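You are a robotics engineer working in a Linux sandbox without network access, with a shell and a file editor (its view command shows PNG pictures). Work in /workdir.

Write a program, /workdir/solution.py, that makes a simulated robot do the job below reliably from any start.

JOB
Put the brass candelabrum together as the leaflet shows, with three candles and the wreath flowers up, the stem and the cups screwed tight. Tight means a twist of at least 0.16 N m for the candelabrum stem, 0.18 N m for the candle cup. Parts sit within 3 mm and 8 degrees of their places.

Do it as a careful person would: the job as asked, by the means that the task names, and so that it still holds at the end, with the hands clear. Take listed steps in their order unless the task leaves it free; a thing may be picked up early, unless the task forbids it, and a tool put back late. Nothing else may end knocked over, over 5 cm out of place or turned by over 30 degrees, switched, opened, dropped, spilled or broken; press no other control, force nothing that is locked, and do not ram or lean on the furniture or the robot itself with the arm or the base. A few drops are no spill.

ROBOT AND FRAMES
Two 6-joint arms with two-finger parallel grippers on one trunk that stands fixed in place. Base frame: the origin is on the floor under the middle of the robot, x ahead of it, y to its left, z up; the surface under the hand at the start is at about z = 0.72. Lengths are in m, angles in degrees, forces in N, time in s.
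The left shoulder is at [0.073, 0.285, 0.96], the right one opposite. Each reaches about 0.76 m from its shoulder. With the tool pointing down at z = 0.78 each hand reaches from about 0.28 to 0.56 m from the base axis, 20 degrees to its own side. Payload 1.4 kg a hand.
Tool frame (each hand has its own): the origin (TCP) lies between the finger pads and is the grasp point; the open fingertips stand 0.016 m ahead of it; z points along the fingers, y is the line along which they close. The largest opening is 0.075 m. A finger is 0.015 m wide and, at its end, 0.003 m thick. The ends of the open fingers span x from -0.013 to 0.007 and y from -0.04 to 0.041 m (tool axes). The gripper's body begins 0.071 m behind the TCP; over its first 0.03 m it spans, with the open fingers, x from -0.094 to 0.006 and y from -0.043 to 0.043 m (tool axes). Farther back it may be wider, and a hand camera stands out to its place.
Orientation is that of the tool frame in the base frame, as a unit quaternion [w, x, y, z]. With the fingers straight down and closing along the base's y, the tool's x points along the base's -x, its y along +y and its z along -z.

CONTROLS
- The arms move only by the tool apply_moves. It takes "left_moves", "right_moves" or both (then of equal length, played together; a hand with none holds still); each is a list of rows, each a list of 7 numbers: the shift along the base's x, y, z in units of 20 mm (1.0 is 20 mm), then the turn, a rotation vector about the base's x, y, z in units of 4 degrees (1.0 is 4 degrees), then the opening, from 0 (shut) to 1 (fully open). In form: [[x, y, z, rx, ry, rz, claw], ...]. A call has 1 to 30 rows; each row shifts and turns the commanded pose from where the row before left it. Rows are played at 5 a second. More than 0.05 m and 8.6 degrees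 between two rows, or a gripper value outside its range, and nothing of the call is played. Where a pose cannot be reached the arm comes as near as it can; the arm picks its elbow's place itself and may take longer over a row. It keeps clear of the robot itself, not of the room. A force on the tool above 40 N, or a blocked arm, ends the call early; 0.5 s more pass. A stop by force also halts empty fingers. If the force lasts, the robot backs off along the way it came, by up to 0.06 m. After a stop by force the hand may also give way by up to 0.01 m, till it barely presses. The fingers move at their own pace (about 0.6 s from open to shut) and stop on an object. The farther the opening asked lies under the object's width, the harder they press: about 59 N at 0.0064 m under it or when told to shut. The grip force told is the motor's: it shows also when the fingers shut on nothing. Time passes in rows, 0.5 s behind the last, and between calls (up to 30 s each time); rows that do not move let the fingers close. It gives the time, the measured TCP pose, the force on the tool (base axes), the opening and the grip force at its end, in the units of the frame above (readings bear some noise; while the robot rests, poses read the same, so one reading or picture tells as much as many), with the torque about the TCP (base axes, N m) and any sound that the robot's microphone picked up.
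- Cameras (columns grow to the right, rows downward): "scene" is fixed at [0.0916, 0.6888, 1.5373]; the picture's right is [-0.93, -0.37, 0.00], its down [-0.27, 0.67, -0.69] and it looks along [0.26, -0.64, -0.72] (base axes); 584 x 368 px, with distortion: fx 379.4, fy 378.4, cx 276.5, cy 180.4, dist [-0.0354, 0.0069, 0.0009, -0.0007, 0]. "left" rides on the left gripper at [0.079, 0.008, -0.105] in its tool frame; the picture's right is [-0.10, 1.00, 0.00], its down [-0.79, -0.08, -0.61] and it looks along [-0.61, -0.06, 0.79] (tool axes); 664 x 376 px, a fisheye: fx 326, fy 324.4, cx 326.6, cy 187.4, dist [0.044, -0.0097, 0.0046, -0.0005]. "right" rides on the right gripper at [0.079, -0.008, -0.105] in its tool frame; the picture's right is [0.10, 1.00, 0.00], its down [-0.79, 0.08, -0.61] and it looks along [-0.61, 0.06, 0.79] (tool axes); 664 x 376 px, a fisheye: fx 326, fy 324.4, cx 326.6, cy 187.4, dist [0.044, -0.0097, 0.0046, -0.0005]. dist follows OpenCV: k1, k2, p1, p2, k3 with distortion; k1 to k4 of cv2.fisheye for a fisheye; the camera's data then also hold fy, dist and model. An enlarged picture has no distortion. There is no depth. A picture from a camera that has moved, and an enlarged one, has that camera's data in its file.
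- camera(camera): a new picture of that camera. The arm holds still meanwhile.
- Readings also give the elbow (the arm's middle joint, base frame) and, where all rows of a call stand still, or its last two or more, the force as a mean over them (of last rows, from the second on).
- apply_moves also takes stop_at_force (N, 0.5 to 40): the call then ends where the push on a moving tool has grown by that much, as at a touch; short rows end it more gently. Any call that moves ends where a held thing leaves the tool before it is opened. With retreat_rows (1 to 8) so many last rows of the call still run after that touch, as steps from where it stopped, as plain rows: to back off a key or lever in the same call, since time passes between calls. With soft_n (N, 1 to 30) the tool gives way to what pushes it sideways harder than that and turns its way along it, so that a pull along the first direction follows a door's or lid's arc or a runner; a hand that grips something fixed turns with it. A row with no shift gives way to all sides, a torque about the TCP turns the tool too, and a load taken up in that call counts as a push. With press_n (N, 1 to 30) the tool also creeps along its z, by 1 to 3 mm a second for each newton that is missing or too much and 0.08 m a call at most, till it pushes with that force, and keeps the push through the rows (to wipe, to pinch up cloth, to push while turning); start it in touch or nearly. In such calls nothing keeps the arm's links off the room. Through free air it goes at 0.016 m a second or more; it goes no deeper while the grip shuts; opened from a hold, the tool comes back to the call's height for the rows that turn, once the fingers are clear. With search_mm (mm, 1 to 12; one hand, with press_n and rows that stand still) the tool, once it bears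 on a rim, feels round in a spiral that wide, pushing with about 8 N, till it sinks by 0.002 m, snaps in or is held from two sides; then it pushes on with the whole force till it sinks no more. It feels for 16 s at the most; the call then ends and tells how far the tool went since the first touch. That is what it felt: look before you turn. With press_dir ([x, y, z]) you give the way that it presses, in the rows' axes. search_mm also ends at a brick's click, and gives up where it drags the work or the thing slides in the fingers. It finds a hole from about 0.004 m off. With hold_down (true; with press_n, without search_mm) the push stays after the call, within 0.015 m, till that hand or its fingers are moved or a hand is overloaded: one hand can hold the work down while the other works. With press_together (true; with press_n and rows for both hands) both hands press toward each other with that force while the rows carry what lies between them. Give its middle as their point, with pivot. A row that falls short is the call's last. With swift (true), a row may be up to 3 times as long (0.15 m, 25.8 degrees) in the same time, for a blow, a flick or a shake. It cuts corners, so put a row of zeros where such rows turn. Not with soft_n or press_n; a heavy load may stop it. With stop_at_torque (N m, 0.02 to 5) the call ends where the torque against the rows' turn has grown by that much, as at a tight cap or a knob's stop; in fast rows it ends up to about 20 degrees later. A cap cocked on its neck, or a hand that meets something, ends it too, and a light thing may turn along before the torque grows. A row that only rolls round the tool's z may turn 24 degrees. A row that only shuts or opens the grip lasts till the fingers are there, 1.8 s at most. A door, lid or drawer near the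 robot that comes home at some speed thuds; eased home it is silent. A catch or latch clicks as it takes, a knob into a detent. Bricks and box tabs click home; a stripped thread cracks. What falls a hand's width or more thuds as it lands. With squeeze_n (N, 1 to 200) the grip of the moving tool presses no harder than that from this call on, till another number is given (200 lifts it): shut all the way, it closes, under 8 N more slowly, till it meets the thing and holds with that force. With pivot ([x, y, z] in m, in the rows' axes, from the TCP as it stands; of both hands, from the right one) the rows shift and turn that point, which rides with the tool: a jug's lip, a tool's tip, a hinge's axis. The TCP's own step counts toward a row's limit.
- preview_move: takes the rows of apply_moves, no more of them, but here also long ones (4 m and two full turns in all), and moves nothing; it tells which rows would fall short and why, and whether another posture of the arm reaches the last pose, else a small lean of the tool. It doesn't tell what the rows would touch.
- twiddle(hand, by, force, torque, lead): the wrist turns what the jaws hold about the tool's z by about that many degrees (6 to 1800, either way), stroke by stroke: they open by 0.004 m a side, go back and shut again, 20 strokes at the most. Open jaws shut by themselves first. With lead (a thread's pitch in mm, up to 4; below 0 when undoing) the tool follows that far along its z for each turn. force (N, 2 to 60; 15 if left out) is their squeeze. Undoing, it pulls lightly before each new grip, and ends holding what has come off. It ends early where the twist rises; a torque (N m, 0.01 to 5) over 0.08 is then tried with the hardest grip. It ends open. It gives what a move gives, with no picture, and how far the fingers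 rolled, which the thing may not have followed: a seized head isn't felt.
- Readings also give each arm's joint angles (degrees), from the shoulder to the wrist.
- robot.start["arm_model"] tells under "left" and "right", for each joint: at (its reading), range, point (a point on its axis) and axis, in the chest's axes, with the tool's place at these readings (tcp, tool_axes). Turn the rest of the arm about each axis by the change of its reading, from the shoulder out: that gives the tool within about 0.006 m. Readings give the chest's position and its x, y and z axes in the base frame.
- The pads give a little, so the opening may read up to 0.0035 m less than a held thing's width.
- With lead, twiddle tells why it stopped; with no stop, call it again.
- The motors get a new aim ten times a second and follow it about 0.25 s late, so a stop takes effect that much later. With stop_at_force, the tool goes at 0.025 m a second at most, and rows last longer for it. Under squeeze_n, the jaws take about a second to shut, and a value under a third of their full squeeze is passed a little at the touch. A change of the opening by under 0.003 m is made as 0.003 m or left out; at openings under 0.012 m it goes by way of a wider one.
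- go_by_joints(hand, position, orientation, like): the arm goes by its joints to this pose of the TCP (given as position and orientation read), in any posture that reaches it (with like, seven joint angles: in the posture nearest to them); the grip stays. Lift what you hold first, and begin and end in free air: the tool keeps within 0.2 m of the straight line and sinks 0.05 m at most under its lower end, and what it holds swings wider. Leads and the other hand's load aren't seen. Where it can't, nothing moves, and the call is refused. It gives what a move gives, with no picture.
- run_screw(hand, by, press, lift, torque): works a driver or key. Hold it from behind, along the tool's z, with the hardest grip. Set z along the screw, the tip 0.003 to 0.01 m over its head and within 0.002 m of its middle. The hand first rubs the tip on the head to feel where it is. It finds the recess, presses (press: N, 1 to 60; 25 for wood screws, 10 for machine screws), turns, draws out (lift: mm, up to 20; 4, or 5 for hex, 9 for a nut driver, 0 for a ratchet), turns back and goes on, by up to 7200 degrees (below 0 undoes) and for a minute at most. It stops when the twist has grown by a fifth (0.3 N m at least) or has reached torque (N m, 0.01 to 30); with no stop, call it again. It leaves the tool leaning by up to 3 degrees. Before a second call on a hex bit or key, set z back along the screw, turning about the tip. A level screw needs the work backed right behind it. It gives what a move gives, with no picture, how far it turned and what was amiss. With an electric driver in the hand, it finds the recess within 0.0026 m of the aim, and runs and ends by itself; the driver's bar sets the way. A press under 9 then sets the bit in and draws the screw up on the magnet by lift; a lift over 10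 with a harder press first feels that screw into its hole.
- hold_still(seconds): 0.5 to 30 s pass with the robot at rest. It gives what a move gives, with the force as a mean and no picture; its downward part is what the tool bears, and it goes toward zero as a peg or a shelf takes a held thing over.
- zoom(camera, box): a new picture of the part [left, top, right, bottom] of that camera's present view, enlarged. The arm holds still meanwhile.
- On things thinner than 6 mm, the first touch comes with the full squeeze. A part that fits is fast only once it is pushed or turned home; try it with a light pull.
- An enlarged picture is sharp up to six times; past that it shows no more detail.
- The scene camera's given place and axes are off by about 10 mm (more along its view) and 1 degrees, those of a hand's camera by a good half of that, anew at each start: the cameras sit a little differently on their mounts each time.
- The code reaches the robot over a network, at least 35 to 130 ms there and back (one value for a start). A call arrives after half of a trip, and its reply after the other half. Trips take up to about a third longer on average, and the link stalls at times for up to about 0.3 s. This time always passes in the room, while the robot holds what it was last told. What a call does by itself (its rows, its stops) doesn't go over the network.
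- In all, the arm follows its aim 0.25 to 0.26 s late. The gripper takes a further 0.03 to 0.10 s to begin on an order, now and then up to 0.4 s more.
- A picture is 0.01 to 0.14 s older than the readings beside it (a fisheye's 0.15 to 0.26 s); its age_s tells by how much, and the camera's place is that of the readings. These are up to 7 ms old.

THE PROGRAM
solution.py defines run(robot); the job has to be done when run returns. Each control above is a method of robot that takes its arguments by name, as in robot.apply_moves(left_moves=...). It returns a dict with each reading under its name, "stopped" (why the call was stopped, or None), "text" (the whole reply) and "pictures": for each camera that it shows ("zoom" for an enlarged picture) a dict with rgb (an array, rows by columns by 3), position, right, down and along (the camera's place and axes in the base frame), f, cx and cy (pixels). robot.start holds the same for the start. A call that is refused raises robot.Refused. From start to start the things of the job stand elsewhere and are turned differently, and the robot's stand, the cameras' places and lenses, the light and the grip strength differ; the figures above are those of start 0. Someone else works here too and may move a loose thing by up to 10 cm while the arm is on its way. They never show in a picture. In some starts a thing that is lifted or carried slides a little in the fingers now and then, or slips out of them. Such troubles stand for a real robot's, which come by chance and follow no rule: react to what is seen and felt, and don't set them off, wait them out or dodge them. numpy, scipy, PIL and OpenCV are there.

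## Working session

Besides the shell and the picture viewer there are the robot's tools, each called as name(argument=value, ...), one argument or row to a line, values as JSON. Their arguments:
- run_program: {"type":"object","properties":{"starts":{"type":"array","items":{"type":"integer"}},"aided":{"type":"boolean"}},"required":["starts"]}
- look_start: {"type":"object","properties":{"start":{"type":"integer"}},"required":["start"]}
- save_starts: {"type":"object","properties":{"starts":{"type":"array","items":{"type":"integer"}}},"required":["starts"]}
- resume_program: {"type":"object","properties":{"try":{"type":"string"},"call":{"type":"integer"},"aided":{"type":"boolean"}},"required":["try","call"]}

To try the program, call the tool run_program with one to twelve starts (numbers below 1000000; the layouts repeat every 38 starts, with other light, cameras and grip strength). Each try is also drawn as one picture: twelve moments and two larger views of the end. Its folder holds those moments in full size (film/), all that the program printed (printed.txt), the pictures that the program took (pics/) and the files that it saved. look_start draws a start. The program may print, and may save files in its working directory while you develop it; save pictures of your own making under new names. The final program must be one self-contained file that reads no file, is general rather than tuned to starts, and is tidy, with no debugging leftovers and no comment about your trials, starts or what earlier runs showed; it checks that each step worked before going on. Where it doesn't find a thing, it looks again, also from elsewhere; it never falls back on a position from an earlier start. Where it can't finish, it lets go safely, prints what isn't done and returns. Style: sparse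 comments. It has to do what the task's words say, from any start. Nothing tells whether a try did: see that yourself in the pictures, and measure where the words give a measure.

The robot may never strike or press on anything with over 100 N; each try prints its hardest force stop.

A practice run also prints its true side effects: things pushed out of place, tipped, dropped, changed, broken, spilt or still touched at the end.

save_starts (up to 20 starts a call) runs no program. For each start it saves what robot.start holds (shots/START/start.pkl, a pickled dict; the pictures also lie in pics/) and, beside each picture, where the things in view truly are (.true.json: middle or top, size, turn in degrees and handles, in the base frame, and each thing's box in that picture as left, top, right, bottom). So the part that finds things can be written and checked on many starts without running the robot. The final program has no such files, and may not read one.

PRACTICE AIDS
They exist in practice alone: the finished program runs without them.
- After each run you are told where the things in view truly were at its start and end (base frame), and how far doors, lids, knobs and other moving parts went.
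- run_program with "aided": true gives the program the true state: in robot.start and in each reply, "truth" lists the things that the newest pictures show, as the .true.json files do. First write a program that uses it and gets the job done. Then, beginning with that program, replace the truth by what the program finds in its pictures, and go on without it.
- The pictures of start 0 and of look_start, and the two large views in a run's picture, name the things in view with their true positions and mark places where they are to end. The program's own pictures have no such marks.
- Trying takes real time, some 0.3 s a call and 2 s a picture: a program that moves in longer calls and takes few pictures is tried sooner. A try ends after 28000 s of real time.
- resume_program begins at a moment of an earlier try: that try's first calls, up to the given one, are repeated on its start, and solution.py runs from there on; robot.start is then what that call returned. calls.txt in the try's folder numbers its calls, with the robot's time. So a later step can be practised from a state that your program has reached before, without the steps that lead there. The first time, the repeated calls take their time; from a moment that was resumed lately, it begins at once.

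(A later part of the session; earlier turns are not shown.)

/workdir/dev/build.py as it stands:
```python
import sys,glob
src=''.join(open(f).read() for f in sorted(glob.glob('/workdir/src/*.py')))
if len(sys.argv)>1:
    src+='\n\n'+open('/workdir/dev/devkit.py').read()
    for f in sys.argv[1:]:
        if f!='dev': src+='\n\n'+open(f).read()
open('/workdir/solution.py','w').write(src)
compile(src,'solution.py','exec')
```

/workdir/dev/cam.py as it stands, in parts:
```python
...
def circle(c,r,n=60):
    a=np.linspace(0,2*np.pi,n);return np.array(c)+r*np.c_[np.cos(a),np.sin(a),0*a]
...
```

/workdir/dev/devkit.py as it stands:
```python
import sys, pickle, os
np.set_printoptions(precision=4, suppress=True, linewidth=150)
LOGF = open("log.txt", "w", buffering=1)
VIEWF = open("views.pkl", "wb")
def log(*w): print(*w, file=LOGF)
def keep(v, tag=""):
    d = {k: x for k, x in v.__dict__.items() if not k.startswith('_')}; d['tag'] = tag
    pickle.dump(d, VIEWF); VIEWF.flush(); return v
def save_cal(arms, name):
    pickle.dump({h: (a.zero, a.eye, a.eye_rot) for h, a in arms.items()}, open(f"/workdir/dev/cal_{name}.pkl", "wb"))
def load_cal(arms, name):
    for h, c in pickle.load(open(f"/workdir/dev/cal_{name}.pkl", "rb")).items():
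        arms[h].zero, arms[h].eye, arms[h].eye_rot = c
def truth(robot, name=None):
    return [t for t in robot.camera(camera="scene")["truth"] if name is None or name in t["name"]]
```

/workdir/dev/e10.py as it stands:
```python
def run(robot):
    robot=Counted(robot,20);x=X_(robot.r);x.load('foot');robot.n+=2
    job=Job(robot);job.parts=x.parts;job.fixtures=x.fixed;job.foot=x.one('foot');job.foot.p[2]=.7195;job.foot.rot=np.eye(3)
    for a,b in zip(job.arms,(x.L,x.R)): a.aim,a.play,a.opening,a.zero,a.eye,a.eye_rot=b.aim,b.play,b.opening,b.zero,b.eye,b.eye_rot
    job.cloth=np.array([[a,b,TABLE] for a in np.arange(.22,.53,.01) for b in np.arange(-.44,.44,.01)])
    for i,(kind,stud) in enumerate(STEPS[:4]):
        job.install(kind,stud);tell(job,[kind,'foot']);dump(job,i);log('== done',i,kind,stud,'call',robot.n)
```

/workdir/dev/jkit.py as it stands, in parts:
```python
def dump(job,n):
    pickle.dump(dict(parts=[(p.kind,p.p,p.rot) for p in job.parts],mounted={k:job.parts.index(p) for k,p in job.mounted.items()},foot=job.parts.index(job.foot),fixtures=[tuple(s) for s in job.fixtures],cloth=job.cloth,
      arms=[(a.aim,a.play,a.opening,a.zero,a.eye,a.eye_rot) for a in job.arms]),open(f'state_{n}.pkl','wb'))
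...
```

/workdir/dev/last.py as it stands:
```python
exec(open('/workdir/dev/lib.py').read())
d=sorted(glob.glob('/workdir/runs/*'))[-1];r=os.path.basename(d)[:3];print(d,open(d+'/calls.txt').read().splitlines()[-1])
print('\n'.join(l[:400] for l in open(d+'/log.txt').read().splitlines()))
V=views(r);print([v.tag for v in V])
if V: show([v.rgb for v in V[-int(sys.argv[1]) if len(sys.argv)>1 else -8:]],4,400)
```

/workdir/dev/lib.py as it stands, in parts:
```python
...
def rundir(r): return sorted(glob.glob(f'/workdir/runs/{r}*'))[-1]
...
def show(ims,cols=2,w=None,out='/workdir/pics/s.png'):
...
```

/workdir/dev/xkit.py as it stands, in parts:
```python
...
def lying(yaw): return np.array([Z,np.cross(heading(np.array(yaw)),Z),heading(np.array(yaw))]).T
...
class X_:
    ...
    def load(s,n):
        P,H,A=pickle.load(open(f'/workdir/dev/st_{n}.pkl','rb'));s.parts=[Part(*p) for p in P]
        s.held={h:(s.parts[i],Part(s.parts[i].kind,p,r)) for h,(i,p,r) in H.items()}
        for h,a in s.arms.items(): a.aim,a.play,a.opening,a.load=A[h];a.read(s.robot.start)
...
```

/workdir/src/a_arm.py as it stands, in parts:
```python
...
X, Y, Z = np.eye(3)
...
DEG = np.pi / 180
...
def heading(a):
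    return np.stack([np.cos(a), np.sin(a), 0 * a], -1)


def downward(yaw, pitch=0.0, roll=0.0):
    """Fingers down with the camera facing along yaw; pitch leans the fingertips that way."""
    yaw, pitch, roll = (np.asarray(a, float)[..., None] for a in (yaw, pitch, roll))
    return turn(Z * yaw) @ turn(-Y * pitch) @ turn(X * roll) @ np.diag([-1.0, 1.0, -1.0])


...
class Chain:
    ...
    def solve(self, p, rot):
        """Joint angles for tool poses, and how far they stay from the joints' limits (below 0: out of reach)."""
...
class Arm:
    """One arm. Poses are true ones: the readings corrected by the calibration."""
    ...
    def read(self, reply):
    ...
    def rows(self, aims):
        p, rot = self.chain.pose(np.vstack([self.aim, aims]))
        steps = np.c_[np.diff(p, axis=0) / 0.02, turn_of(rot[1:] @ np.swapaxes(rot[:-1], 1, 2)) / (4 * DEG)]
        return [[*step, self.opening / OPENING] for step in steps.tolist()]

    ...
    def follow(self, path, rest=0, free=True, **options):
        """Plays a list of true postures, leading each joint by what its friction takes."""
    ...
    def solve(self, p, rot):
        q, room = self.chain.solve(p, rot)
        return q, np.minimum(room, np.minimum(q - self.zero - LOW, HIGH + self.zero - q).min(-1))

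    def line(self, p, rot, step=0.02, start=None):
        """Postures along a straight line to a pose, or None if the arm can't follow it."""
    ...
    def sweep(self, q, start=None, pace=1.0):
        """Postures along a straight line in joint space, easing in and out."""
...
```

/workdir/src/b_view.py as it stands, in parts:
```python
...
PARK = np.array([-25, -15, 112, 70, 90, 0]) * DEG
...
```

```bash
cd /workdir && cat dev/xkit.py dev/e1.py
```

```text
KINDS={'candelabrum foot':'foot','candelabrum stem':'stem','candle cup':'cup','drip pan':'pan','table candle':'candle','box wreath':'wreath','cross arm':'cross'}
def lying(yaw): return np.array([Z,np.cross(heading(np.array(yaw)),Z),heading(np.array(yaw))]).T
def from_truth(T):
    parts,fixed=[],[]
    for t in T:
        c=np.array(t['centre']);k=KINDS.get(t['name']);yaw=t['yaw']*DEG
        if k is None:
            if t['foot_top_z'][1]>.72 and t['foot_top_z'][0]>.7 and max(t['size'])<.6:
                if 'stand' in t['name']:
                    fixed+=[box([*c[:2],.726],[t['size'][0]/2,t['size'][1]/2,.006],turn(Z*yaw)),drum(np.r_[c[:2],.72],np.r_[c[:2],.777],.012)]
                elif 'candelabrum leaf' in t['name']:
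                    fixed.append(box(c+[.03,0,0],np.array(t['size'])/2,turn(Z*yaw)))
                else: fixed.append(box(c,np.array(t['size'])/2,turn(Z*yaw)))
            continue
        if t['tilt']>60: rot=lying(yaw+(np.pi if k=='cup' else 0))
        else: rot=turn(Z*yaw)
        p=Part(k,c,rot);p.p=c-p.axis*{'cross':-.007,'candle':.0575,'wreath':.0105}.get(k,p.height/2);parts.append(p)
    return parts,fixed
class X_:
    def __init__(s,robot,start=1,cal='0.1489'):
        sys.path.insert(0,'/workdir/dev');import lay
        s.robot=robot;s.arms={h:Arm(robot,h) for h in('left','right')};s.L,s.R=s.arms.values();s.L.other,s.R.other=s.R,s.L
        load_cal(s.arms,cal)
        T=lay.truth(start)
        s.parts,s.fixed=from_truth(T)
        for p in s.parts: p.p=p.p+[-.0028,-.0008,0]
        s.fixed.append(box([.7,.1,.85],[.12,.7,.135]));s.held={}
    def one(s,k,i=0): return [p for p in s.parts if p.kind==k][i]
    def solids(s,arm,skip=()):
        return s.fixed+[o for p in s.parts if p not in skip for o in solids_of(p)]+arm_solids(arm.other)
    def skin(s,arm): return hand_skin(arm.gap,s.held.get(arm.hand,(None,None))[1])
    def travel(s,arm,q,rest=1):
        w=route(arm,q,s.solids(arm,[s.held.get(arm.hand,(None,))[0]]),s.skin(arm))
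        if w is None: raise Trouble('no route')
        path=[];q0=arm.q
        for k in w: path+=list(arm.sweep(k,q0));q0=k
        r=arm.follow(path,rest=rest)
        if r: log('STOP',r)
    def view(s,arm,t,rad,bear=(-np.pi,np.pi),el=(.6,1.2),far=(.17,.3),tag=''):
        q,al,c=viewpoints(arm,t,s.solids(arm),s.skin(arm),bear,el,far)
        if not len(q): log('no viewpoint');return None
        s.travel(arm,q[0],2);return keep(arm.zoom(t,rad),tag)
    def settle(s,arm,p,rot,tol=.0004,n=4):
        for i in range(n):
            arm.move(p,rot,rest=2);e=arm.p-p;log('   settle',e*1e3,np.round(turn_of(arm.rot@rot.T)/DEG,2))
            if norm(e)<tol:break
    def grab(s,arm,part):
        p,r=arm.pose;s.held[arm.hand]=(part,Part(part.kind,(part.p-p)@r,r.T@part.rot))
    def carried(s,arm):
        part,h=s.held[arm.hand];p,r=arm.pose;part.p,part.rot=p+r@h.p,r@h.rot;return part
    def save(s,n): pickle.dump(([(p.kind,p.p,p.rot) for p in s.parts],{h:(s.parts.index(a),b.p,b.rot) for h,(a,b) in s.held.items()},{h:(a.aim,a.play,a.opening,a.load) for h,a in s.arms.items()}),open(f'/workdir/dev/st_{n}.pkl','wb'))
    def load(s,n):
        P,H,A=pickle.load(open(f'/workdir/dev/st_{n}.pkl','rb'));s.parts=[Part(*p) for p in P]
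        s.held={h:(s.parts[i],Part(s.parts[i].kind,p,r)) for h,(i,p,r) in H.items()}
        for h,a in s.arms.items(): a.aim,a.play,a.opening,a.load=A[h];a.read(s.robot.start)
FLAT=[.01,.01,.0003,.003,.003,.3]
def rate(x,arm,p,rot,skin,skip=(),lift=.04):
    q,room=arm.solve(p,rot);q2,room2=arm.solve(p+Z*lift,rot);room=np.minimum(room,room2)
    cost=np.full(len(q),np.inf);k=np.flatnonzero(room>2*DEG)
    if len(k):
        c=clearance(arm,q[k],x.solids(arm,skip),skin)
        cost[k]=np.where(c>-.0012,strain(q[k],room[k])+np.clip(1-c/.008,0,2)*.3,np.inf)
    return cost
def pick(x,arm,part,p,rot,gap,force=60,spread=FLAT,load=0):
    arm.grip(gap);x.travel(arm,arm.solve(p+Z*.04,rot)[0],2)
    old=part.copy();V=[keep(arm.zoom(part.at(part.height/2),part.height/2+.02),'pre')];log('pre',fit([part],V,[spread])[0][0],part.p-old.p,part.axis)
    d=swing(old.axis,part.axis);p=part.p+d@(p-old.p);rot=d@rot
    arm.move(p,rot,step=.012,rest=1);log('at',(arm.p-p)*1e3)
    arm.grip(0,force);arm.wait(3);log('gap',arm.gap,arm.grip_force);x.grab(arm,part);arm.load=load
    arm.move(p+Z*.05,rot,rest=3);log('lift',arm.force,arm.gap,(arm.p-p)*1e3);x.carried(part and arm)
def drop(x,arm,gap):
    x.carried(arm);x.held.pop(arm.hand);arm.load=0;arm.grip(gap)
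def upright(x,A,B,part,h,target,gap,load,tilts=range(-55,65,5),force=60):
    """A restages part, B picks it tilted; returns aim()"""
    V=[x.view(A,part.at(part.height/2),part.height/2+.02,tag='find')];log(fit([part],V,[FLAT])[0][0],part.p,part.axis)
    Y_=np.arange(-180,180,10)*DEG;good=[]
    for tau in tilts:
        if abs(tau)<30: continue
        c=rate(x,B,np.tile(target+Z*h,(36,1)),downward(Y_,tau*DEG),hand_skin(gap),[part])
        if np.isfinite(c.min()): good.append((tau,c.min(),Y_[c.argmin()]))
    log([(g[0],round(g[1],2)) for g in good]);good=np.array(good)
    def pickrot(axyaw,tau): return downward(np.where(tau<0,axyaw+np.pi,axyaw),np.where(tau<0,90+tau,tau-90)*DEG)
    ay=np.arctan2(part.axis[1],part.axis[0]);p=np.r_[part.at(h)[:2],.7368]
    c=rate(x,B,np.tile(p,(len(good),1)),pickrot(ay,good[:,0]),hand_skin(gap))+good[:,1]
    if not np.isfinite(c.min()):
        opts=[(o,t) for o in(0,np.pi) for t in(0,15,30,-15)]
        c=rate(x,A,np.tile(p,(len(opts),1)),np.array([downward(ay+o,t*DEG) for o,t in opts]),hand_skin(gap));o,t=opts[c.argmin()];assert np.isfinite(c.min())
        rng=np.random.default_rng(0);n=1500;P=np.c_[rng.uniform(.24,.48,n),rng.uniform(-.35,.35,n),np.full(n,p[2])];yy=rng.uniform(-np.pi,np.pi,n);g=rng.integers(len(good),size=n)
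        free=distance(np.linspace(P-heading(yy)*h,P+heading(yy)*(part.height-h),5)+Z*.03,x.solids(A,[part]),.05).min(0)>.04
        P,yy,g=P[free],yy[free],g[free]
        c=rate(x,B,P,pickrot(yy,good[g,0]),hand_skin(gap),[part])+good[g,1]+rate(x,A,P,downward(yy+o,t*DEG),hand_skin(gap),[part]);i=c.argmin();log('restage',c[i],P[i],yy[i]/DEG,good[g[i]]);assert np.isfinite(c[i])
        pick(x,A,part,p,downward(ay+o,t*DEG),gap,force,load=load)
        rot=downward(yy[i]+o,t*DEG);x.travel(A,A.solve(P[i]+Z*.04,rot)[0]);A.move(P[i],rot,step=.012,rest=1);drop(x,A,gap);A.move(P[i]+Z*.05,rot)
        part.p[2]=.7338;log(fit([part],[keep(A.zoom(part.at(part.height/2),part.height/2+.02),'laid')],[FLAT])[0][0],part.p,part.axis)
        if A is not B: x.travel(A,PARK)
        ay=np.arctan2(part.axis[1],part.axis[0]);p=np.r_[part.at(h)[:2],.7368]
        c=rate(x,B,np.tile(p,(len(good),1)),pickrot(ay,good[:,0]),hand_skin(gap))+good[:,1]
    assert np.isfinite(c.min());tau,_,py=good[c.argmin()];log('tau',tau,py/DEG)
    pick(x,B,part,p,pickrot(ay,np.array(tau)),gap,force,load=load)
    x.travel(B,B.solve(*aim(x,B,target+Z*.04,downward(py,tau*DEG)))[0],1)
def aim(x,arm,p,r=None,axis=Z):
    held=x.held[arm.hand][1];r=arm.rot if r is None else r;r=swing(r@held.axis,axis)@r
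    return p-r@held.p,r
def measure(x,A,part,base,t,rad=.05,move=True,others=()):
    x.carried(A);B=A.other;side=np.arctan2(A.rot[1,1],A.rot[0,1]);V=[keep(A.zoom(t,rad),'own')]
    if move:
        for b in(side,side+np.pi):
            v=x.view(B,t,rad,(b-.7,b+.7),(.15,.6),tag='side')
            if v: V.append(v);break
    else: V.append(keep(B.zoom(t,rad),'side'))
    o=part.copy();b=base.copy()
    r=fit([part,base],V,[[.003]*3+[.05]*3,[.003,.003,.001,.004,.004,.02]],others=others)
    log('meas',[round(k[0],2) for k in r],'part',(part.p-o.p)*1e3,part.axis,'base',(base.p-b.p)*1e3);x.grab(A,part)
def tell(x,names,arm=None):
    r=x.robot.camera(camera=arm.hand if arm else 'scene')
    for t in r.get('truth',[]):
        if any(n in t['name'] for n in names): log('   TRUE',t['name'],t['centre'],'yaw',t['yaw'],'tilt',t['tilt'],t['foot_top_z'],{k:v for k,v in t.items() if k not in('name','centre','size','yaw','tilt','foot_top_z','box')})
def say(r): log('   REPLY',{k:v for k,v in r.items() if k not in('text','pictures','truth') and not k.startswith(('left','right','chest'))})
def where(x,A,base,h):
    p=x.carried(A);log('   rel',(p.p-base)*1e3,'tilt',np.round(p.axis[:2]/DEG,1),'F',A.force,A.reply.get(A.hand+'_mean force'),'gap',A.gap)
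def topgrip(x,A,p,gap):
    Y_=np.arange(-180,180,10)*DEG;c=rate(x,A,np.tile(p,(36,1)),downward(Y_),hand_skin(gap));c=c+np.roll(c,4)+np.roll(c,-4);log('top',c.min(),Y_[c.argmin()]/DEG);rot=downward(Y_[c.argmin()])
    A.grip(gap);x.travel(A,A.solve(p+Z*.05,rot)[0]);A.move(p,rot,step=.012,rest=1);log('at',(A.p-p)*1e3)
def twid(x,A,**k):
    r=x.robot.twiddle(hand=A.hand,**k);z=A.p;q=A.q;A.read(r);A.resync();A.opening=A.gap;say(r);log('   moved',(A.p-z)*1e3,np.round((A.q-q)/DEG),A.gap,A.torque)
def arc(A,p,y0,y1,dz=0,step=7):
    n=int(abs(y1-y0)/(step*DEG))+1;t=np.arange(1,n+1)/n
    q,room=A.solve(p+np.outer(t,Z*dz),downward(y0+t*(y1-y0)));assert room.min()>0,room;return q
def yaw_of(A): return np.arctan2(-A.rot[1,0],-A.rot[0,0])
def strokes(x,A,p,y0,y1,width,names,n=9,force=12):
    for k in range(n):
        A.grip(0,force);A.wait(2);g=A.gap
        s=A.follow(arc(A,p,y0,y1,-.00125*(y0-y1)/(2*np.pi)),free=False,stop_at_torque=.1);y=y1+wrap(yaw_of(A)-y1-2)+2
        log('stroke',k,s,'gap',g,A.gap,round(A.grip_force,1),'yaw',round(y/DEG),'dp',(A.p-p)*1e3,A.force,A.torque);tell(x,names,A)
        if s: return y
        p=p-Z*.00125*(y0-y1)/(2*np.pi)
        A.grip(width+.012);A.follow(arc(A,p,y1,y0))
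def run(robot):
    import time
    arms={h:Arm(robot,h) for h in('left','right')};L,R=arms.values()
    for a in arms.values(): a.follow(a.sweep(PARK))
    V={h:survey(a) for h,a in arms.items()}
    t=time.time()
    hidden={h:own_fingers(V[h]) for h in V}
    calibrate(arms,V['left']+V['right'],hidden);log(time.time()-t)
    save_cal(arms,'%.4f'%robot.start['pictures']['scene']['position'][0])
    for v in V['left']+V['right']: keep(v,'survey')
    def go(a,p,rot,seed=(20,10,90,70,90,0)):
        q,m=a.chain.solve(np.array(p),rot,np.array(seed)*DEG);log(a.hand,p,np.round(q/DEG),m)
        if m<1e-3: a.follow(a.sweep(q),rest=2);log('   err',(a.p-p)*1e3,a.reply['stopped'])
        return m<1e-3
    for a in(L,R):
        go(a,[.27,.25*a.side,.88],downward(0,-20*DEG))
        for g in(.075,.03,0):
            a.grip(g);a.wait();keep(a.zoom(a.p+a.rot@[0,0,-.01],.06),'fingers')
        a.grip(.075);a.follow(a.sweep(PARK))
    go(L,[.30,.12,.95],downward(-75*DEG,45*DEG))
    for yaw,pitch in[(-70,0),(-30,0),(15,0),(60,0),(105,0),(135,0),(15,35),(90,-20)]:
        if go(R,[.36,-.12,.89],downward(yaw*DEG,pitch*DEG)):
            v=L.look();v.other=R.q;keep(v,'other')
```

```bash
cd /workdir && python3 - <<'E'
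s=open('dev/xkit.py').read()
a=s.index('FLAT=')
head=s[:a].replace("def lying(yaw): return np.array([Z,np.cross(heading(np.array(yaw)),Z),heading(np.array(yaw))]).T\n","")
open('dev/ykit.py','w').write(head)
E
python3 dev/build.py dev/ykit.py dev/jkit.py dev/e10.py && echo ok
```

```text
ok
```

resume_program(
  try="013_start1",
  call=20,
  aided=true,
)

```text
start 1: the program crashed; ended at 435 s after 157 calls; force stops 0; side effects: none; picture: runs/028_start1/film.png
truly, at the start (base frame, m): candelabrum foot middle [0.232, 0.021, 0.738], turned 5.0 degrees; box wreath middle [0.407, 0.115, 0.73], turned -168.0 degrees; cross arm middle [0.447, 0.319, 0.771], turned -17.0 degrees; drip pan middle [0.406, -0.298, 0.726], turned -157.0 degrees; table candle middle [0.498, -0.189, 0.783], turned -82.0 degrees; drip pan middle [0.236, -0.103, 0.726], turned 114.0 degrees; table candle middle [0.508, -0.263, 0.783], turned -82.0 degrees; drip pan middle [0.241, -0.301, 0.726], turned -116.0 degrees; table candle middle [0.519, -0.337, 0.783], turned -82.0 degrees; candelabrum stem middle [0.278, 0.26, 0.734], turned 150.0 degrees; candle cup middle [0.226, -0.218, 0.734], turned -113.0 degrees; candle cup middle [0.232, -0.409, 0.734], turned 61.0 degrees; candle cup middle [0.456, -0.412, 0.734], turned -166.0 degrees; drip pan board middle [0.31, -0.295, 0.731], turned -90.0 degrees; candle block middle [0.508, -0.263, 0.733], turned -82.0 degrees; rattle leaflet middle [0.671, -0.26, 0.853], turned 90.0 degrees
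truly, at the end (base frame, m): candelabrum foot middle [0.327, -0.018, 0.738], turned 4.0 degrees; box wreath middle [0.407, 0.115, 0.73], turned -168.0 degrees; cross arm middle [0.447, 0.319, 0.771], turned -17.0 degrees; drip pan middle [0.406, -0.298, 0.726], turned -157.0 degrees; table candle middle [0.498, -0.189, 0.783], turned -82.0 degrees; drip pan middle [0.236, -0.103, 0.726], turned 114.0 degrees; table candle middle [0.508, -0.263, 0.783], turned -82.0 degrees; drip pan middle [0.241, -0.301, 0.726], turned -116.0 degrees; table candle middle [0.519, -0.337, 0.783], turned -82.0 degrees; candelabrum stem middle [0.321, 0.072, 0.735], turned -3.0 degrees; candle cup middle [0.226, -0.218, 0.734], turned -113.0 degrees; candle cup middle [0.232, -0.409, 0.734], turned 61.0 degrees; candle cup middle [0.456, -0.412, 0.734], turned -166.0 degrees; grooved post middle [0.32, 0.52, 0.784], turned 0.0 degrees; grooved post middle [0.32, 0.58, 0.784], turned 90.0 degrees; drip pan board middle [0.31, -0.295, 0.731], turned -90.0 degrees
Traceback (most recent call last):
  File "solution.py", line 1482, in run
    job.install(kind,stud);tell(job,[kind,'foot']);dump(job,i);log('== done',i,kind,stud,'call',robot.n)
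    ~~~~~~~~~~~^^^^^^^^^^^
  File "solution.py", line 1362, in install
    arm, goal = self.fetch(kind, stud)
                ~~~~~~~~~~^^^^^^^^^^^^
  File "solution.py", line 1288, in fetch
    raise Trouble(f"neither hand can bring a {kind} to its place")
<run_path>.Trouble: neither hand can bring a wreath to its place
```

```bash
cd /workdir && python3 dev/last.py 12; ls runs/028_start1
```

```text
/workdir/runs/028_start1 177 434.9 s camera
restage stem 1.31 left [0.3051 0.2555 0.7345] [-0.4826 -0.8758  0.    ]
  refine stem 0.84 [-0.0642 -0.5986 -0.4529]
pick stem left [-1.282   1.3852  0.6325] tilt 110.0 [-0.0345 -0.     -0.0105]
  gap 0.0282 59.8
plan stem 0 0.59 right
  refine stem 0.82 [-2.7726  3.7263  0.3042]
pick stem right [-0.7416 -1.9034 -0.0154] tilt 45.0 [-0.0239  0.      0.0271]
  gap 0.0279 59.6
  measure stem 0.87 0.97 [-0.8733 -1.9967 -0.676 ] [ 1.3 -0.3 -0.8] base [ 1.3673  1.652  -1.1778] [-0.5  0.9  0. ]
  hover [0.0294 1.483  5.3126]
  first [-0.3867  1.6446 -1.2016] [-4.5 -3.7  0.1]
  hover [ 1.4184 -0.2072  5.2772]
  first [ 3.8734  1.0602 -0.6617] [-3.2 -1.3 -1.2]
  hover [-0.443  -0.495   4.4363]
  first [ 4.3685  2.385  -0.9227] [-2.5 -1.4 -0.5]
  measure stem 0.84 0.99 [-0.0982 -0.7252 -0.5043] [ 0.3 -0.1  3.4] base [-0.0166  0.2018  0.1147] [-0.2  0.2  0. ]
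  hover [1.8158 0.4277 6.4857]
  first [ 1.296   0.1417 -1.704 ] [-0.8 -0.3  0.5]
  hover [ 1.3975 -0.1034  6.3066]
  first [ 3.7643  1.6809 -1.5731] [-4.3 -2.1 -0.9]
  hover [-0.4789 -0.2149  2.5789]
  first [ 2.1056  0.6314 -1.5746] [-1.8 -0.7 -1.1]
  measure stem 0.78 0.99 [-0.1809 -0.6185 -0.123 ] [ 1.1 -0.3  4.3] base [-0.0146  0.0893  0.0831] [-0.1  0.   0. ]
  hover [1.5802 1.1135 6.7956]
  first [5.072  2.9837 1.452 ] [-1.7 -1.5 -1.3]
  hover [ 0.9678 -0.1688  4.6666]
  first [ 3.1301  1.6759 -2.0165] [-7.2 -4.2 -0.2]
  down [ 4.7516  3.2961 -2.2463] [-1.1  0.1  0.3] 0.008
screw stem right 142.59322915687477 -47.40677084312519
  stroke False 190 0.0 [ 0.01 -0.01  0.02] [ 1.8  2.5 -0.5] [ 0.3143 -1.9947  1.377 ]
  stroke False 381 0.0 [-0.02 -0.01  0.07] [ 1.6  0.7 -1. ] [-1.1154  1.1177  2.0169]
  stroke False 571 0.0 [-0.06  0.04  0.06] [ 3.7  3.8 -1.1] [-1.0582  0.2525  1.7077]
  stroke False 761 0.0 [-0.03  0.01  0.09] [ 3.1  2.9 -1.3] [-0.0865  1.5904  1.8817]
  stroke False 951 0.0 [0.03 0.   0.06] [ 2.7  2.1 -2.4] [-0.4157  0.5807  1.939 ]
  stroke False 1142 0.0 [-0.05  0.03  0.06] [ 5.7  4.7 -1. ] [-0.1268  1.0656  1.4198]
  stroke False 1331 0.0 [-0.04  0.    0.09] [ 4.7  3.3 -0.7] [-2.2317  0.3794  1.4213]
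  stroke False 1522 0.0 [-0.03  0.02  0.05] [ 3.5  3.1 -0.1] [-0.2848  1.3333  1.5644]
  stroke False 1712 0.0 [-0.07 -0.02  0.06] [ 5.4  5.2 -1.8] [-0.1945  0.4788  0.3116]
  stroke False 1902 0.0 [-0.04  0.03  0.06] [ 0.7  1.8 -0.5] [-0.8022  0.0029  0.2283]
  stroke False 2092 0.0 [0.01 0.02 0.04] [ 1.6  0.5 -0.1] [-0.7003  0.8146  0.8494]
  stroke False 2282 0.0 [ 0.04 -0.02  0.06] [-0.5  0.6 -1. ] [-0.2023  0.2386  0.7941]
   TRUE candelabrum foot [0.327, -0.018, 0.738] yaw 4.0 tilt 0 [0.72, 0.756]
   TRUE candelabrum stem [0.321, 0.072, 0.735] yaw -3.0 tilt 95 [0.713, 0.756]
== done 0 stem 0 call 177
['insert', 'insert', 'insert', 'insert', 'insert', 'insert', 'placed']
calls.txt
film
film.png
log.txt
pics
printed.txt
solution.py
state_0.pkl
views.pkl
```

View /workdir/pics/s.png

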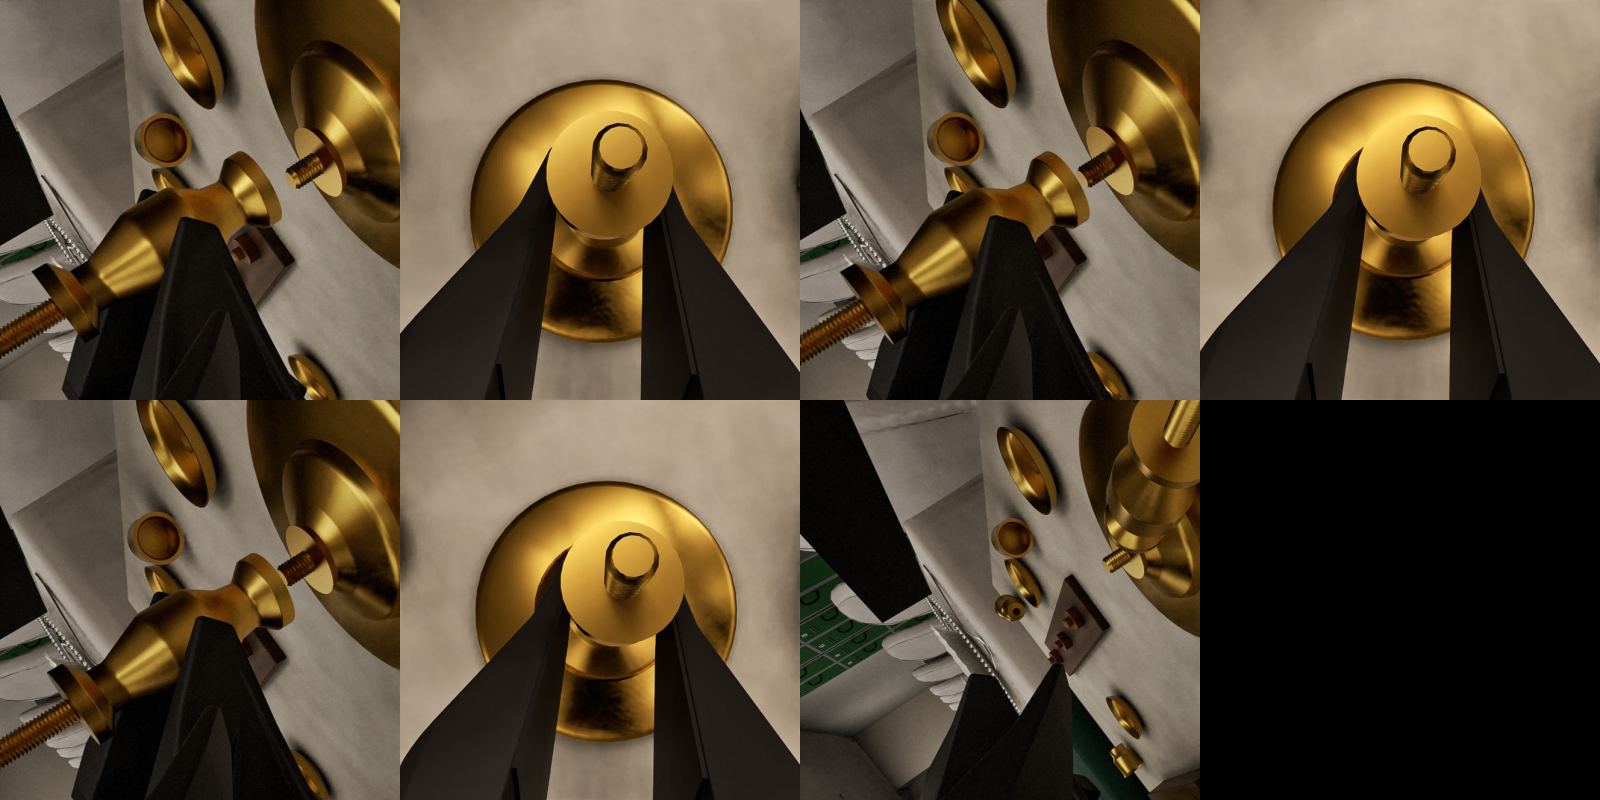

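```bash
cd /workdir && cat dev/e2.py | head -50; ls runs; grep -n "" runs/028_start1/calls.txt | sed -n 50,75p
```

```text
BOX=np.array(list(itertools.product([-.094,.1],[-.05,.05],[-.14,-.08]))+[[0,.04,.016],[0,-.04,.016]])
def viewq(a,t,az,el,dist,zmin=.755,spread=12,xmax=.56,extra=None):
    rng=np.random.default_rng(0);n=600
    A=(az+rng.normal(0,spread,n))*DEG;E=(el+rng.normal(0,4,n))*DEG;D=dist*rng.uniform(.9,1.15,n)
    d=heading(A)*np.cos(E)[:,None]-Z*np.sin(E)[:,None]
    own=unit(np.c_[rng.normal(0,.05,n),rng.uniform(-.38,-.1,n),np.ones(n)])
    rot=np.array([swing(o,k) for o,k in zip(own,d)]);rot=turn(d*rng.uniform(-np.pi,np.pi,(n,1)))@rot@a.eye_rot.T
    p=t-d*D[:,None]-rot@a.eye
    q,m=a.chain.solve(p,rot,np.array([20,20,100,40,90,0])*DEG)
    B=p[:,None]+BOX@np.swapaxes(rot,1,2)
    ok=(m<1e-4)&(B[...,2].min(1)>zmin)&(B[...,0].max(1)<xmax)&(B[...,0].min(1)>.08)&(a.chain.frames(q)[2][:,3:,2].min(1)>zmin+.06)
    c=np.where(ok,abs(A/DEG-az)/spread+abs(E/DEG-el)/4+norm(q-np.array([20,20,100,40,90,0])*DEG),99);i=c.argmin()
    log('view',t,ok.sum(),np.round(q[i]/DEG),A[i]/DEG,E[i]/DEG,B[i].min(0),B[i].max(0))
    return q[i] if ok[i] else None
def via(a,q):
    for qq in(a.q,q):
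        p,r=a.chain.pose(qq);path=a.line(p+Z*max(0,.93-p[2]),r,start=qq)
        if qq is q:
            top=q if path is None else path[-1]
            a.follow(a.sweep(top));a.follow(a.sweep(q),rest=3)
        elif path is not None: a.follow(path)
    log(a.reply['stopped'])
def run(robot):
    arms={h:Arm(robot,h) for h in('left','right')};L,R=arms.values()
    load_cal(arms,'%.4f'%robot.start['pictures']['scene']['position'][0])
    for a in arms.values(): a.follow(a.sweep(PARK))
    for roll in(0,90):
        z=unit([.75,.66,-.1]);x=turn(z*(roll*DEG))@unit(np.cross(z,Z));rot=np.array([x,np.cross(z,x),z]).T
        for s in(1,-1):
            q,m=R.chain.solve(np.array([.46,.06,.89]),rot@np.diag([s,s,1]),np.array([20,20,120,0,60,0])*DEG);log(np.round(q/DEG),m)
            if m<1e-4:
                R.follow(R.sweep(q),rest=2)
                t=R.p+R.rot@[0,0,-.07];ql=viewq(L,t,-80,55,.3,zmin=.98,spread=30)
                if ql is not None:
                    L.follow(L.sweep(ql),rest=2);R.wait();v=L.zoom(t,.14);v.other=R.q;keep(v,'other');L.follow(L.sweep(PARK))
                break
    R.follow(R.sweep(PARK))
    for a,t,az,el,dist,rad,tag in[(L,[.278,.26,.734],0,80,.2,.06,'stem'),(L,[.232,.021,.738],-90,20,.22,.07,'foot'),(L,[.232,.021,.738],-60,70,.22,.07,'foot'),
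        (L,[.447,.319,.775],75,20,.26,.11,'arm'),(L,[.447,.319,.775],45,50,.26,.11,'arm'),(L,[.447,.319,.79],75,15,.2,.04,'hub'),(L,[.407,.115,.73],-45,25,.22,.07,'wreath'),
        (R,[.232,-.409,.734],0,80,.18,.03,'cup'),(R,[.232,-.409,.734],-119,30,.18,.03,'cup'),(R,[.232,-.409,.734],61,30,.18,.03,'cup'),(R,[.236,-.103,.726],90,22,.19,.03,'pan'),(R,[.508,-.263,.783],0,20,.24,.07,'candle')]:
        q=viewq(a,np.array(t),az,el,dist)
        if q is not None: via(a,q);keep(a.zoom(np.array(t),rad),tag)
        if tag=='wreath': via(L,PARK)
002_start1
004_start1
005_start1
006_start1
006_start5
007_start1
007_start5
008_start5
009_start1
010_start1
011_start1
012_start1
013_start1
014_start1
015_start1
016_start1
017_start1
018_start1
019_start1
020_start1
021_start1
022_start1
023_start1
024_start1
025_start1
026_start1
027_start1
028_start1
50:50 87.2 s zoom
51:51 87.3 s zoom
52:52 88.9 s apply_moves
53:53 89.9 s apply_moves
54:54 90.9 s apply_moves
55:55 91.9 s apply_moves
56:56 92.9 s apply_moves
57:57 94.5 s apply_moves
58:58 95.7 s apply_moves
59:59 96.9 s apply_moves
60:60 97.9 s apply_moves
61:61 98.9 s apply_moves
62:62 99.9 s apply_moves
63:63 100.9 s apply_moves
64:64 102.5 s apply_moves
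65:65 103.7 s apply_moves
66:66 104.7 s apply_moves
67:67 105.7 s apply_moves
68:68 107.3 s apply_moves
69:69 108.5 s apply_moves
70:70 108.6 s zoom
71:71 108.7 s zoom
72:72 110.0 s apply_moves
73:73 111.0 s apply_moves
74:74 112.0 s apply_moves
75:75 113.0 s apply_moves
```

```bash
cd /workdir && cat > dev/e11.py <<'E'
def run(robot):
    L,R=Arm(robot,'left'),Arm(robot,'right');rec=[];rng=np.random.default_rng(0)
    def go(tag,aims):
        aims=[np.atleast_2d(a) for a in aims]
        r=robot.apply_moves(left_moves=L.rows(aims[0]),right_moves=R.rows(aims[1]))
        for a,k in zip((L,R),aims): a.read(r);a.aim=k[-1]
        rec.append((tag,np.array([L.aim,R.aim]),np.array([L.motor,R.motor]),np.array([L.force,R.force]),r['time']))
    go('start',[L.aim,R.aim])
    for a in(L,R): a.follow(a.sweep(PARK),free=False)
    for a,p,r in((L,[.33,.2,.9],downward(-.5,0)),(R,[.33,-.1,.88],downward(.8,.6))):
        a.follow(a.sweep(a.solve(np.array(p),r)[0]),rest=2,free=False)
    home=np.array([L.aim,R.aim])
    for j in (1,2,0,3):
        e=np.eye(6)[j]+(np.eye(6)[4]+np.eye(6)[5])*(j==3)
        for s in np.r_[np.arange(0,1.6,.1),np.arange(1.6,-1.6,-.1),np.arange(-1.6,0.01,.4)]:
            go(('stair',j),home+e*s*DEG)
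    off=np.zeros((2,6))
    for k in range(120):
        off=off*.9+rng.normal(0,.7,(2,6))*DEG;go(('step',0),home+off)
    for k in range(40):
        off=rng.normal(0,.7,(2,6))*DEG
        A=np.array([1.2,-1.0,.85,-.7,.55,-.45,.35,-.25,0])*DEG
        go(('dither',0),[home[i]+off[i]+np.outer(A,[.5,1,.8,.7,.7,.7]) for i in(0,1)])
    pickle.dump(rec,open('rec.pkl','wb'))
E
python3 dev/build.py dev/e11.py
```

```text
(no output)
```

run_program(
  starts=[1],
)

```text
start 1: the program ran to its end; ended at 379 s after 377 calls; force stops 0; side effects: none; picture: runs/029_start1/film.png
truly, at the start (base frame, m): candelabrum foot middle [0.232, 0.021, 0.738], turned 5.0 degrees; box wreath middle [0.407, 0.115, 0.73], turned -168.0 degrees; cross arm middle [0.447, 0.319, 0.771], turned -17.0 degrees; drip pan middle [0.406, -0.298, 0.726], turned -157.0 degrees; table candle middle [0.498, -0.189, 0.783], turned -82.0 degrees; drip pan middle [0.236, -0.103, 0.726], turned 114.0 degrees; table candle middle [0.508, -0.263, 0.783], turned -82.0 degrees; drip pan middle [0.241, -0.301, 0.726], turned -116.0 degrees; table candle middle [0.519, -0.337, 0.783], turned -82.0 degrees; candelabrum stem middle [0.278, 0.26, 0.734], turned 150.0 degrees; candle cup middle [0.226, -0.218, 0.734], turned -113.0 degrees; candle cup middle [0.232, -0.409, 0.734], turned 61.0 degrees; candle cup middle [0.456, -0.412, 0.734], turned -166.0 degrees; drip pan board middle [0.31, -0.295, 0.731], turned -90.0 degrees; candle block middle [0.508, -0.263, 0.733], turned -82.0 degrees; rattle leaflet middle [0.671, -0.26, 0.853], turned 90.0 degrees
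truly, at the end (base frame, m): candelabrum foot middle [0.232, 0.021, 0.738], turned 5.0 degrees; box wreath middle [0.407, 0.115, 0.73], turned -168.0 degrees; cross arm middle [0.447, 0.319, 0.771], turned -17.0 degrees; drip pan middle [0.406, -0.298, 0.726], turned -157.0 degrees; table candle middle [0.498, -0.189, 0.783], turned -82.0 degrees; drip pan middle [0.236, -0.103, 0.726], turned 114.0 degrees; table candle middle [0.508, -0.263, 0.783], turned -82.0 degrees; drip pan middle [0.241, -0.301, 0.726], turned -116.0 degrees; table candle middle [0.519, -0.337, 0.783], turned -82.0 degrees; candelabrum stem middle [0.278, 0.26, 0.734], turned 150.0 degrees; candle cup middle [0.226, -0.218, 0.734], turned -113.0 degrees; candle cup middle [0.232, -0.409, 0.734], turned 61.0 degrees; candle cup middle [0.456, -0.412, 0.734], turned -166.0 degrees; branch stand middle [0.447, 0.319, 0.759], turned -107.0 degrees; drip pan board middle [0.31, -0.295, 0.731], turned -90.0 degrees; candle block middle [0.508, -0.263, 0.733], turned -82.0 degrees
```

```bash
cd /workdir && cat > dev/plot.py <<'E'
import numpy as np,cv2
def panel(series,w=400,h=300,title='',xl=None,yl=None,line=True):
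    im=np.full((h,w,3),255,np.uint8);X=np.concatenate([s[0] for s in series]);Y=np.concatenate([s[1] for s in series])
    xl=xl or (X.min(),X.max()+1e-9);yl=yl or (Y.min(),Y.max()+1e-9)
    f=lambda x,y:np.c_[30+(np.array(x)-xl[0])/(xl[1]-xl[0])*(w-40),h-20-(np.array(y)-yl[0])/(yl[1]-yl[0])*(h-40)].astype(np.int32)
    for lim,ax in((xl,0),(yl,1)):
        st=10**np.floor(np.log10((lim[1]-lim[0])/3));st*=[1,2,5][int((lim[1]-lim[0])/st>8)+int((lim[1]-lim[0])/st>16)]
        for t in np.arange(np.ceil(lim[0]/st)*st,lim[1],st):
            a=f([t,t],yl) if ax==0 else f(xl,[t,t]);cv2.line(im,tuple(a[0]),tuple(a[1]),(150,150,150) if abs(t)<1e-9 else (225,225,225))
            cv2.putText(im,'%g'%round(t,6),(a[0][0]-8,h-5) if ax==0 else (0,a[0][1]+3),0,.32,(0,0,0))
    for s,c in zip(series,[(220,0,0),(0,0,220),(0,150,0),(200,120,0),(150,0,150),(0,150,150)]*5):
        P=f(*s)
        if line: cv2.polylines(im,[P],False,c,1,cv2.LINE_AA)
        for p in P: cv2.circle(im,tuple(p),2,c,-1)
    cv2.putText(im,title,(35,13),0,.45,(0,0,0));return im
E
cat > /tmp/a.py <<'E'
exec(open('/workdir/dev/lib.py').read());exec(open('/workdir/dev/plot.py').read())
rec=pickle.load(open(rundir('029')+'/rec.pkl','rb'))
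ims=[]
for j,k in[(1,1),(2,2),(0,0),(3,3),(3,4),(3,5)]:
    A=np.array([r[1] for r in rec if r[0]==('stair',j)])/DEG;M=np.array([r[2] for r in rec if r[0]==('stair',j)])/DEG
    ims.append(panel([(A[:,i,k]-A[0,i,k],M[:,i,k]-A[0,i,k]) for i in(0,1)],title=f'stair j{k}'))
A=np.array([r[1] for r in rec if r[0]==('step',0)])/DEG;M=np.array([r[2] for r in rec if r[0]==('step',0)])/DEG
for k in range(6): ims.append(panel([(A[1:,i,k]-M[:-1,i,k],A[1:,i,k]-M[1:,i,k]) for i in(0,1)],title=f'step j{k} err before vs after',line=False))
A=np.array([r[1] for r in rec if r[0]==('dither',0)])/DEG;M=np.array([r[2] for r in rec if r[0]==('dither',0)])/DEG
print((A-M).mean(0),(A-M).std(0))
show(ims,4)
E
python3 /tmp/a.py
```

```text
[[ 0.0952 -0.0883 -0.0548  0.0316  0.0976 -0.0845]
 [ 0.0711  0.3127 -0.2508 -0.2386  0.1332 -0.0152]] [[0.1083 0.196  0.1966 0.1651 0.0976 0.1143]
 [0.1692 0.2072 0.2187 0.2288 0.1574 0.1955]]
```

View /workdir/pics/s.png

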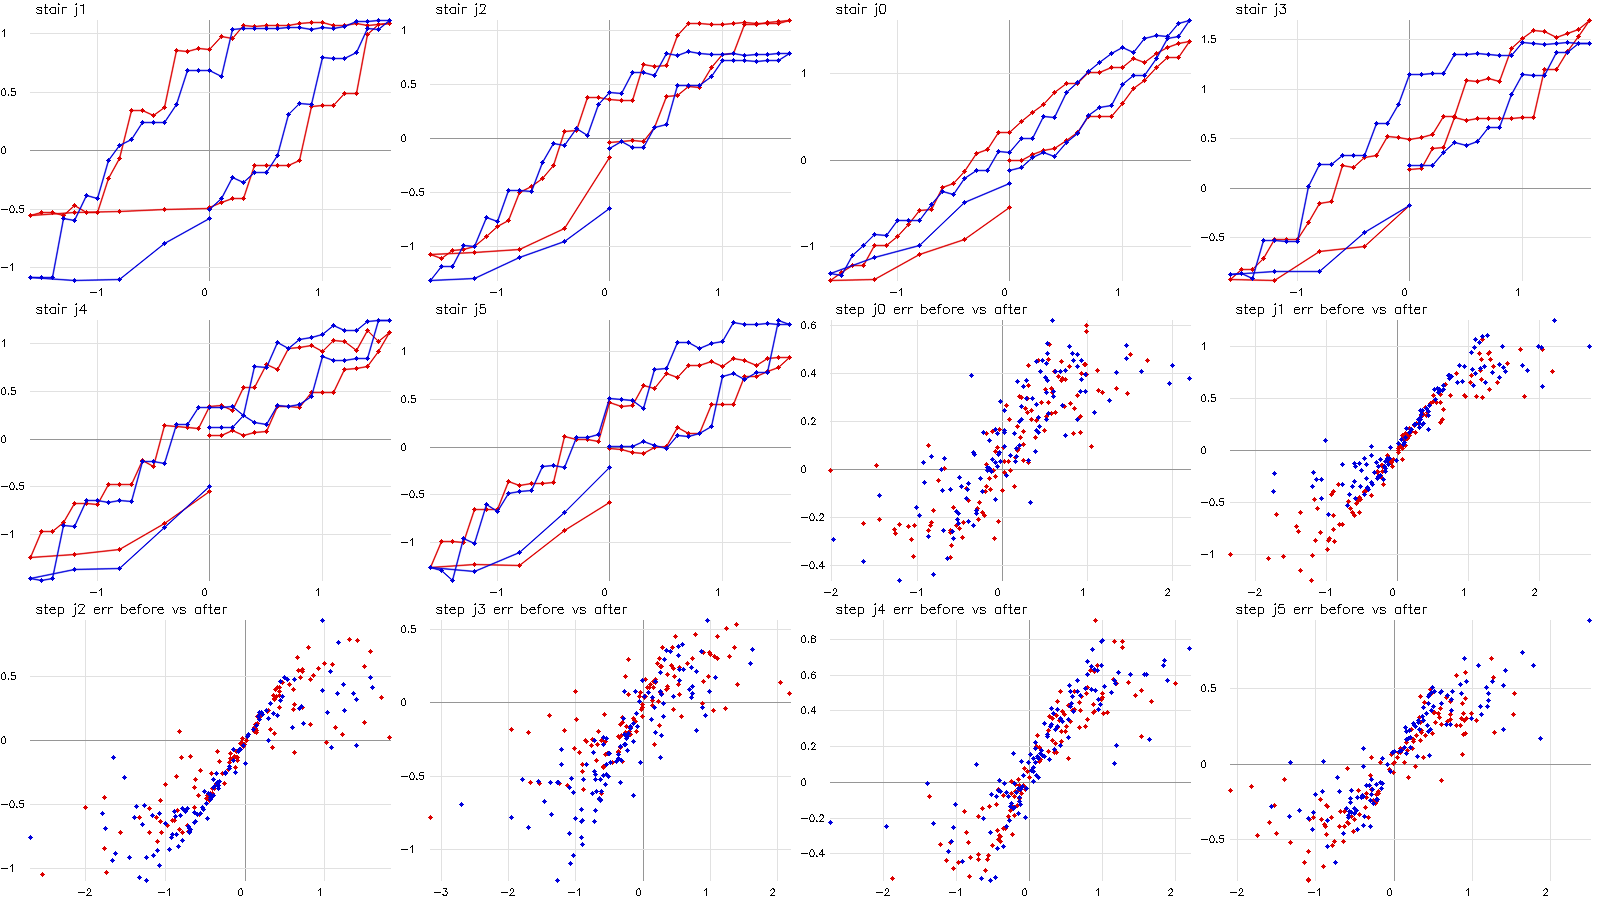

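```bash
cd /workdir && cat > /tmp/a.py <<'E'
exec(open('/workdir/dev/lib.py').read());exec(open('/workdir/dev/plot.py').read())
rec=pickle.load(open(rundir('029')+'/rec.pkl','rb'))
A=np.array([r[1] for r in rec])/DEG;M=np.array([r[2] for r in rec])/DEG
ims=[]
for k in range(6): ims.append(panel([(np.arange(len(A)),(A-M)[:,i,k]) for i in(0,1)],w=800,h=230,title=f'j{k} aim-motor',line=False))
for k in range(2): ims.append(panel([(np.arange(len(A)),M[:,1,j]-M[1,1,j]) for j in([0,1,2],[3,4,5])[k]],w=800,h=230,title=f'motors',line=True))
show(ims,2)
E
python3 /tmp/a.py
```

```text
(no output)
```

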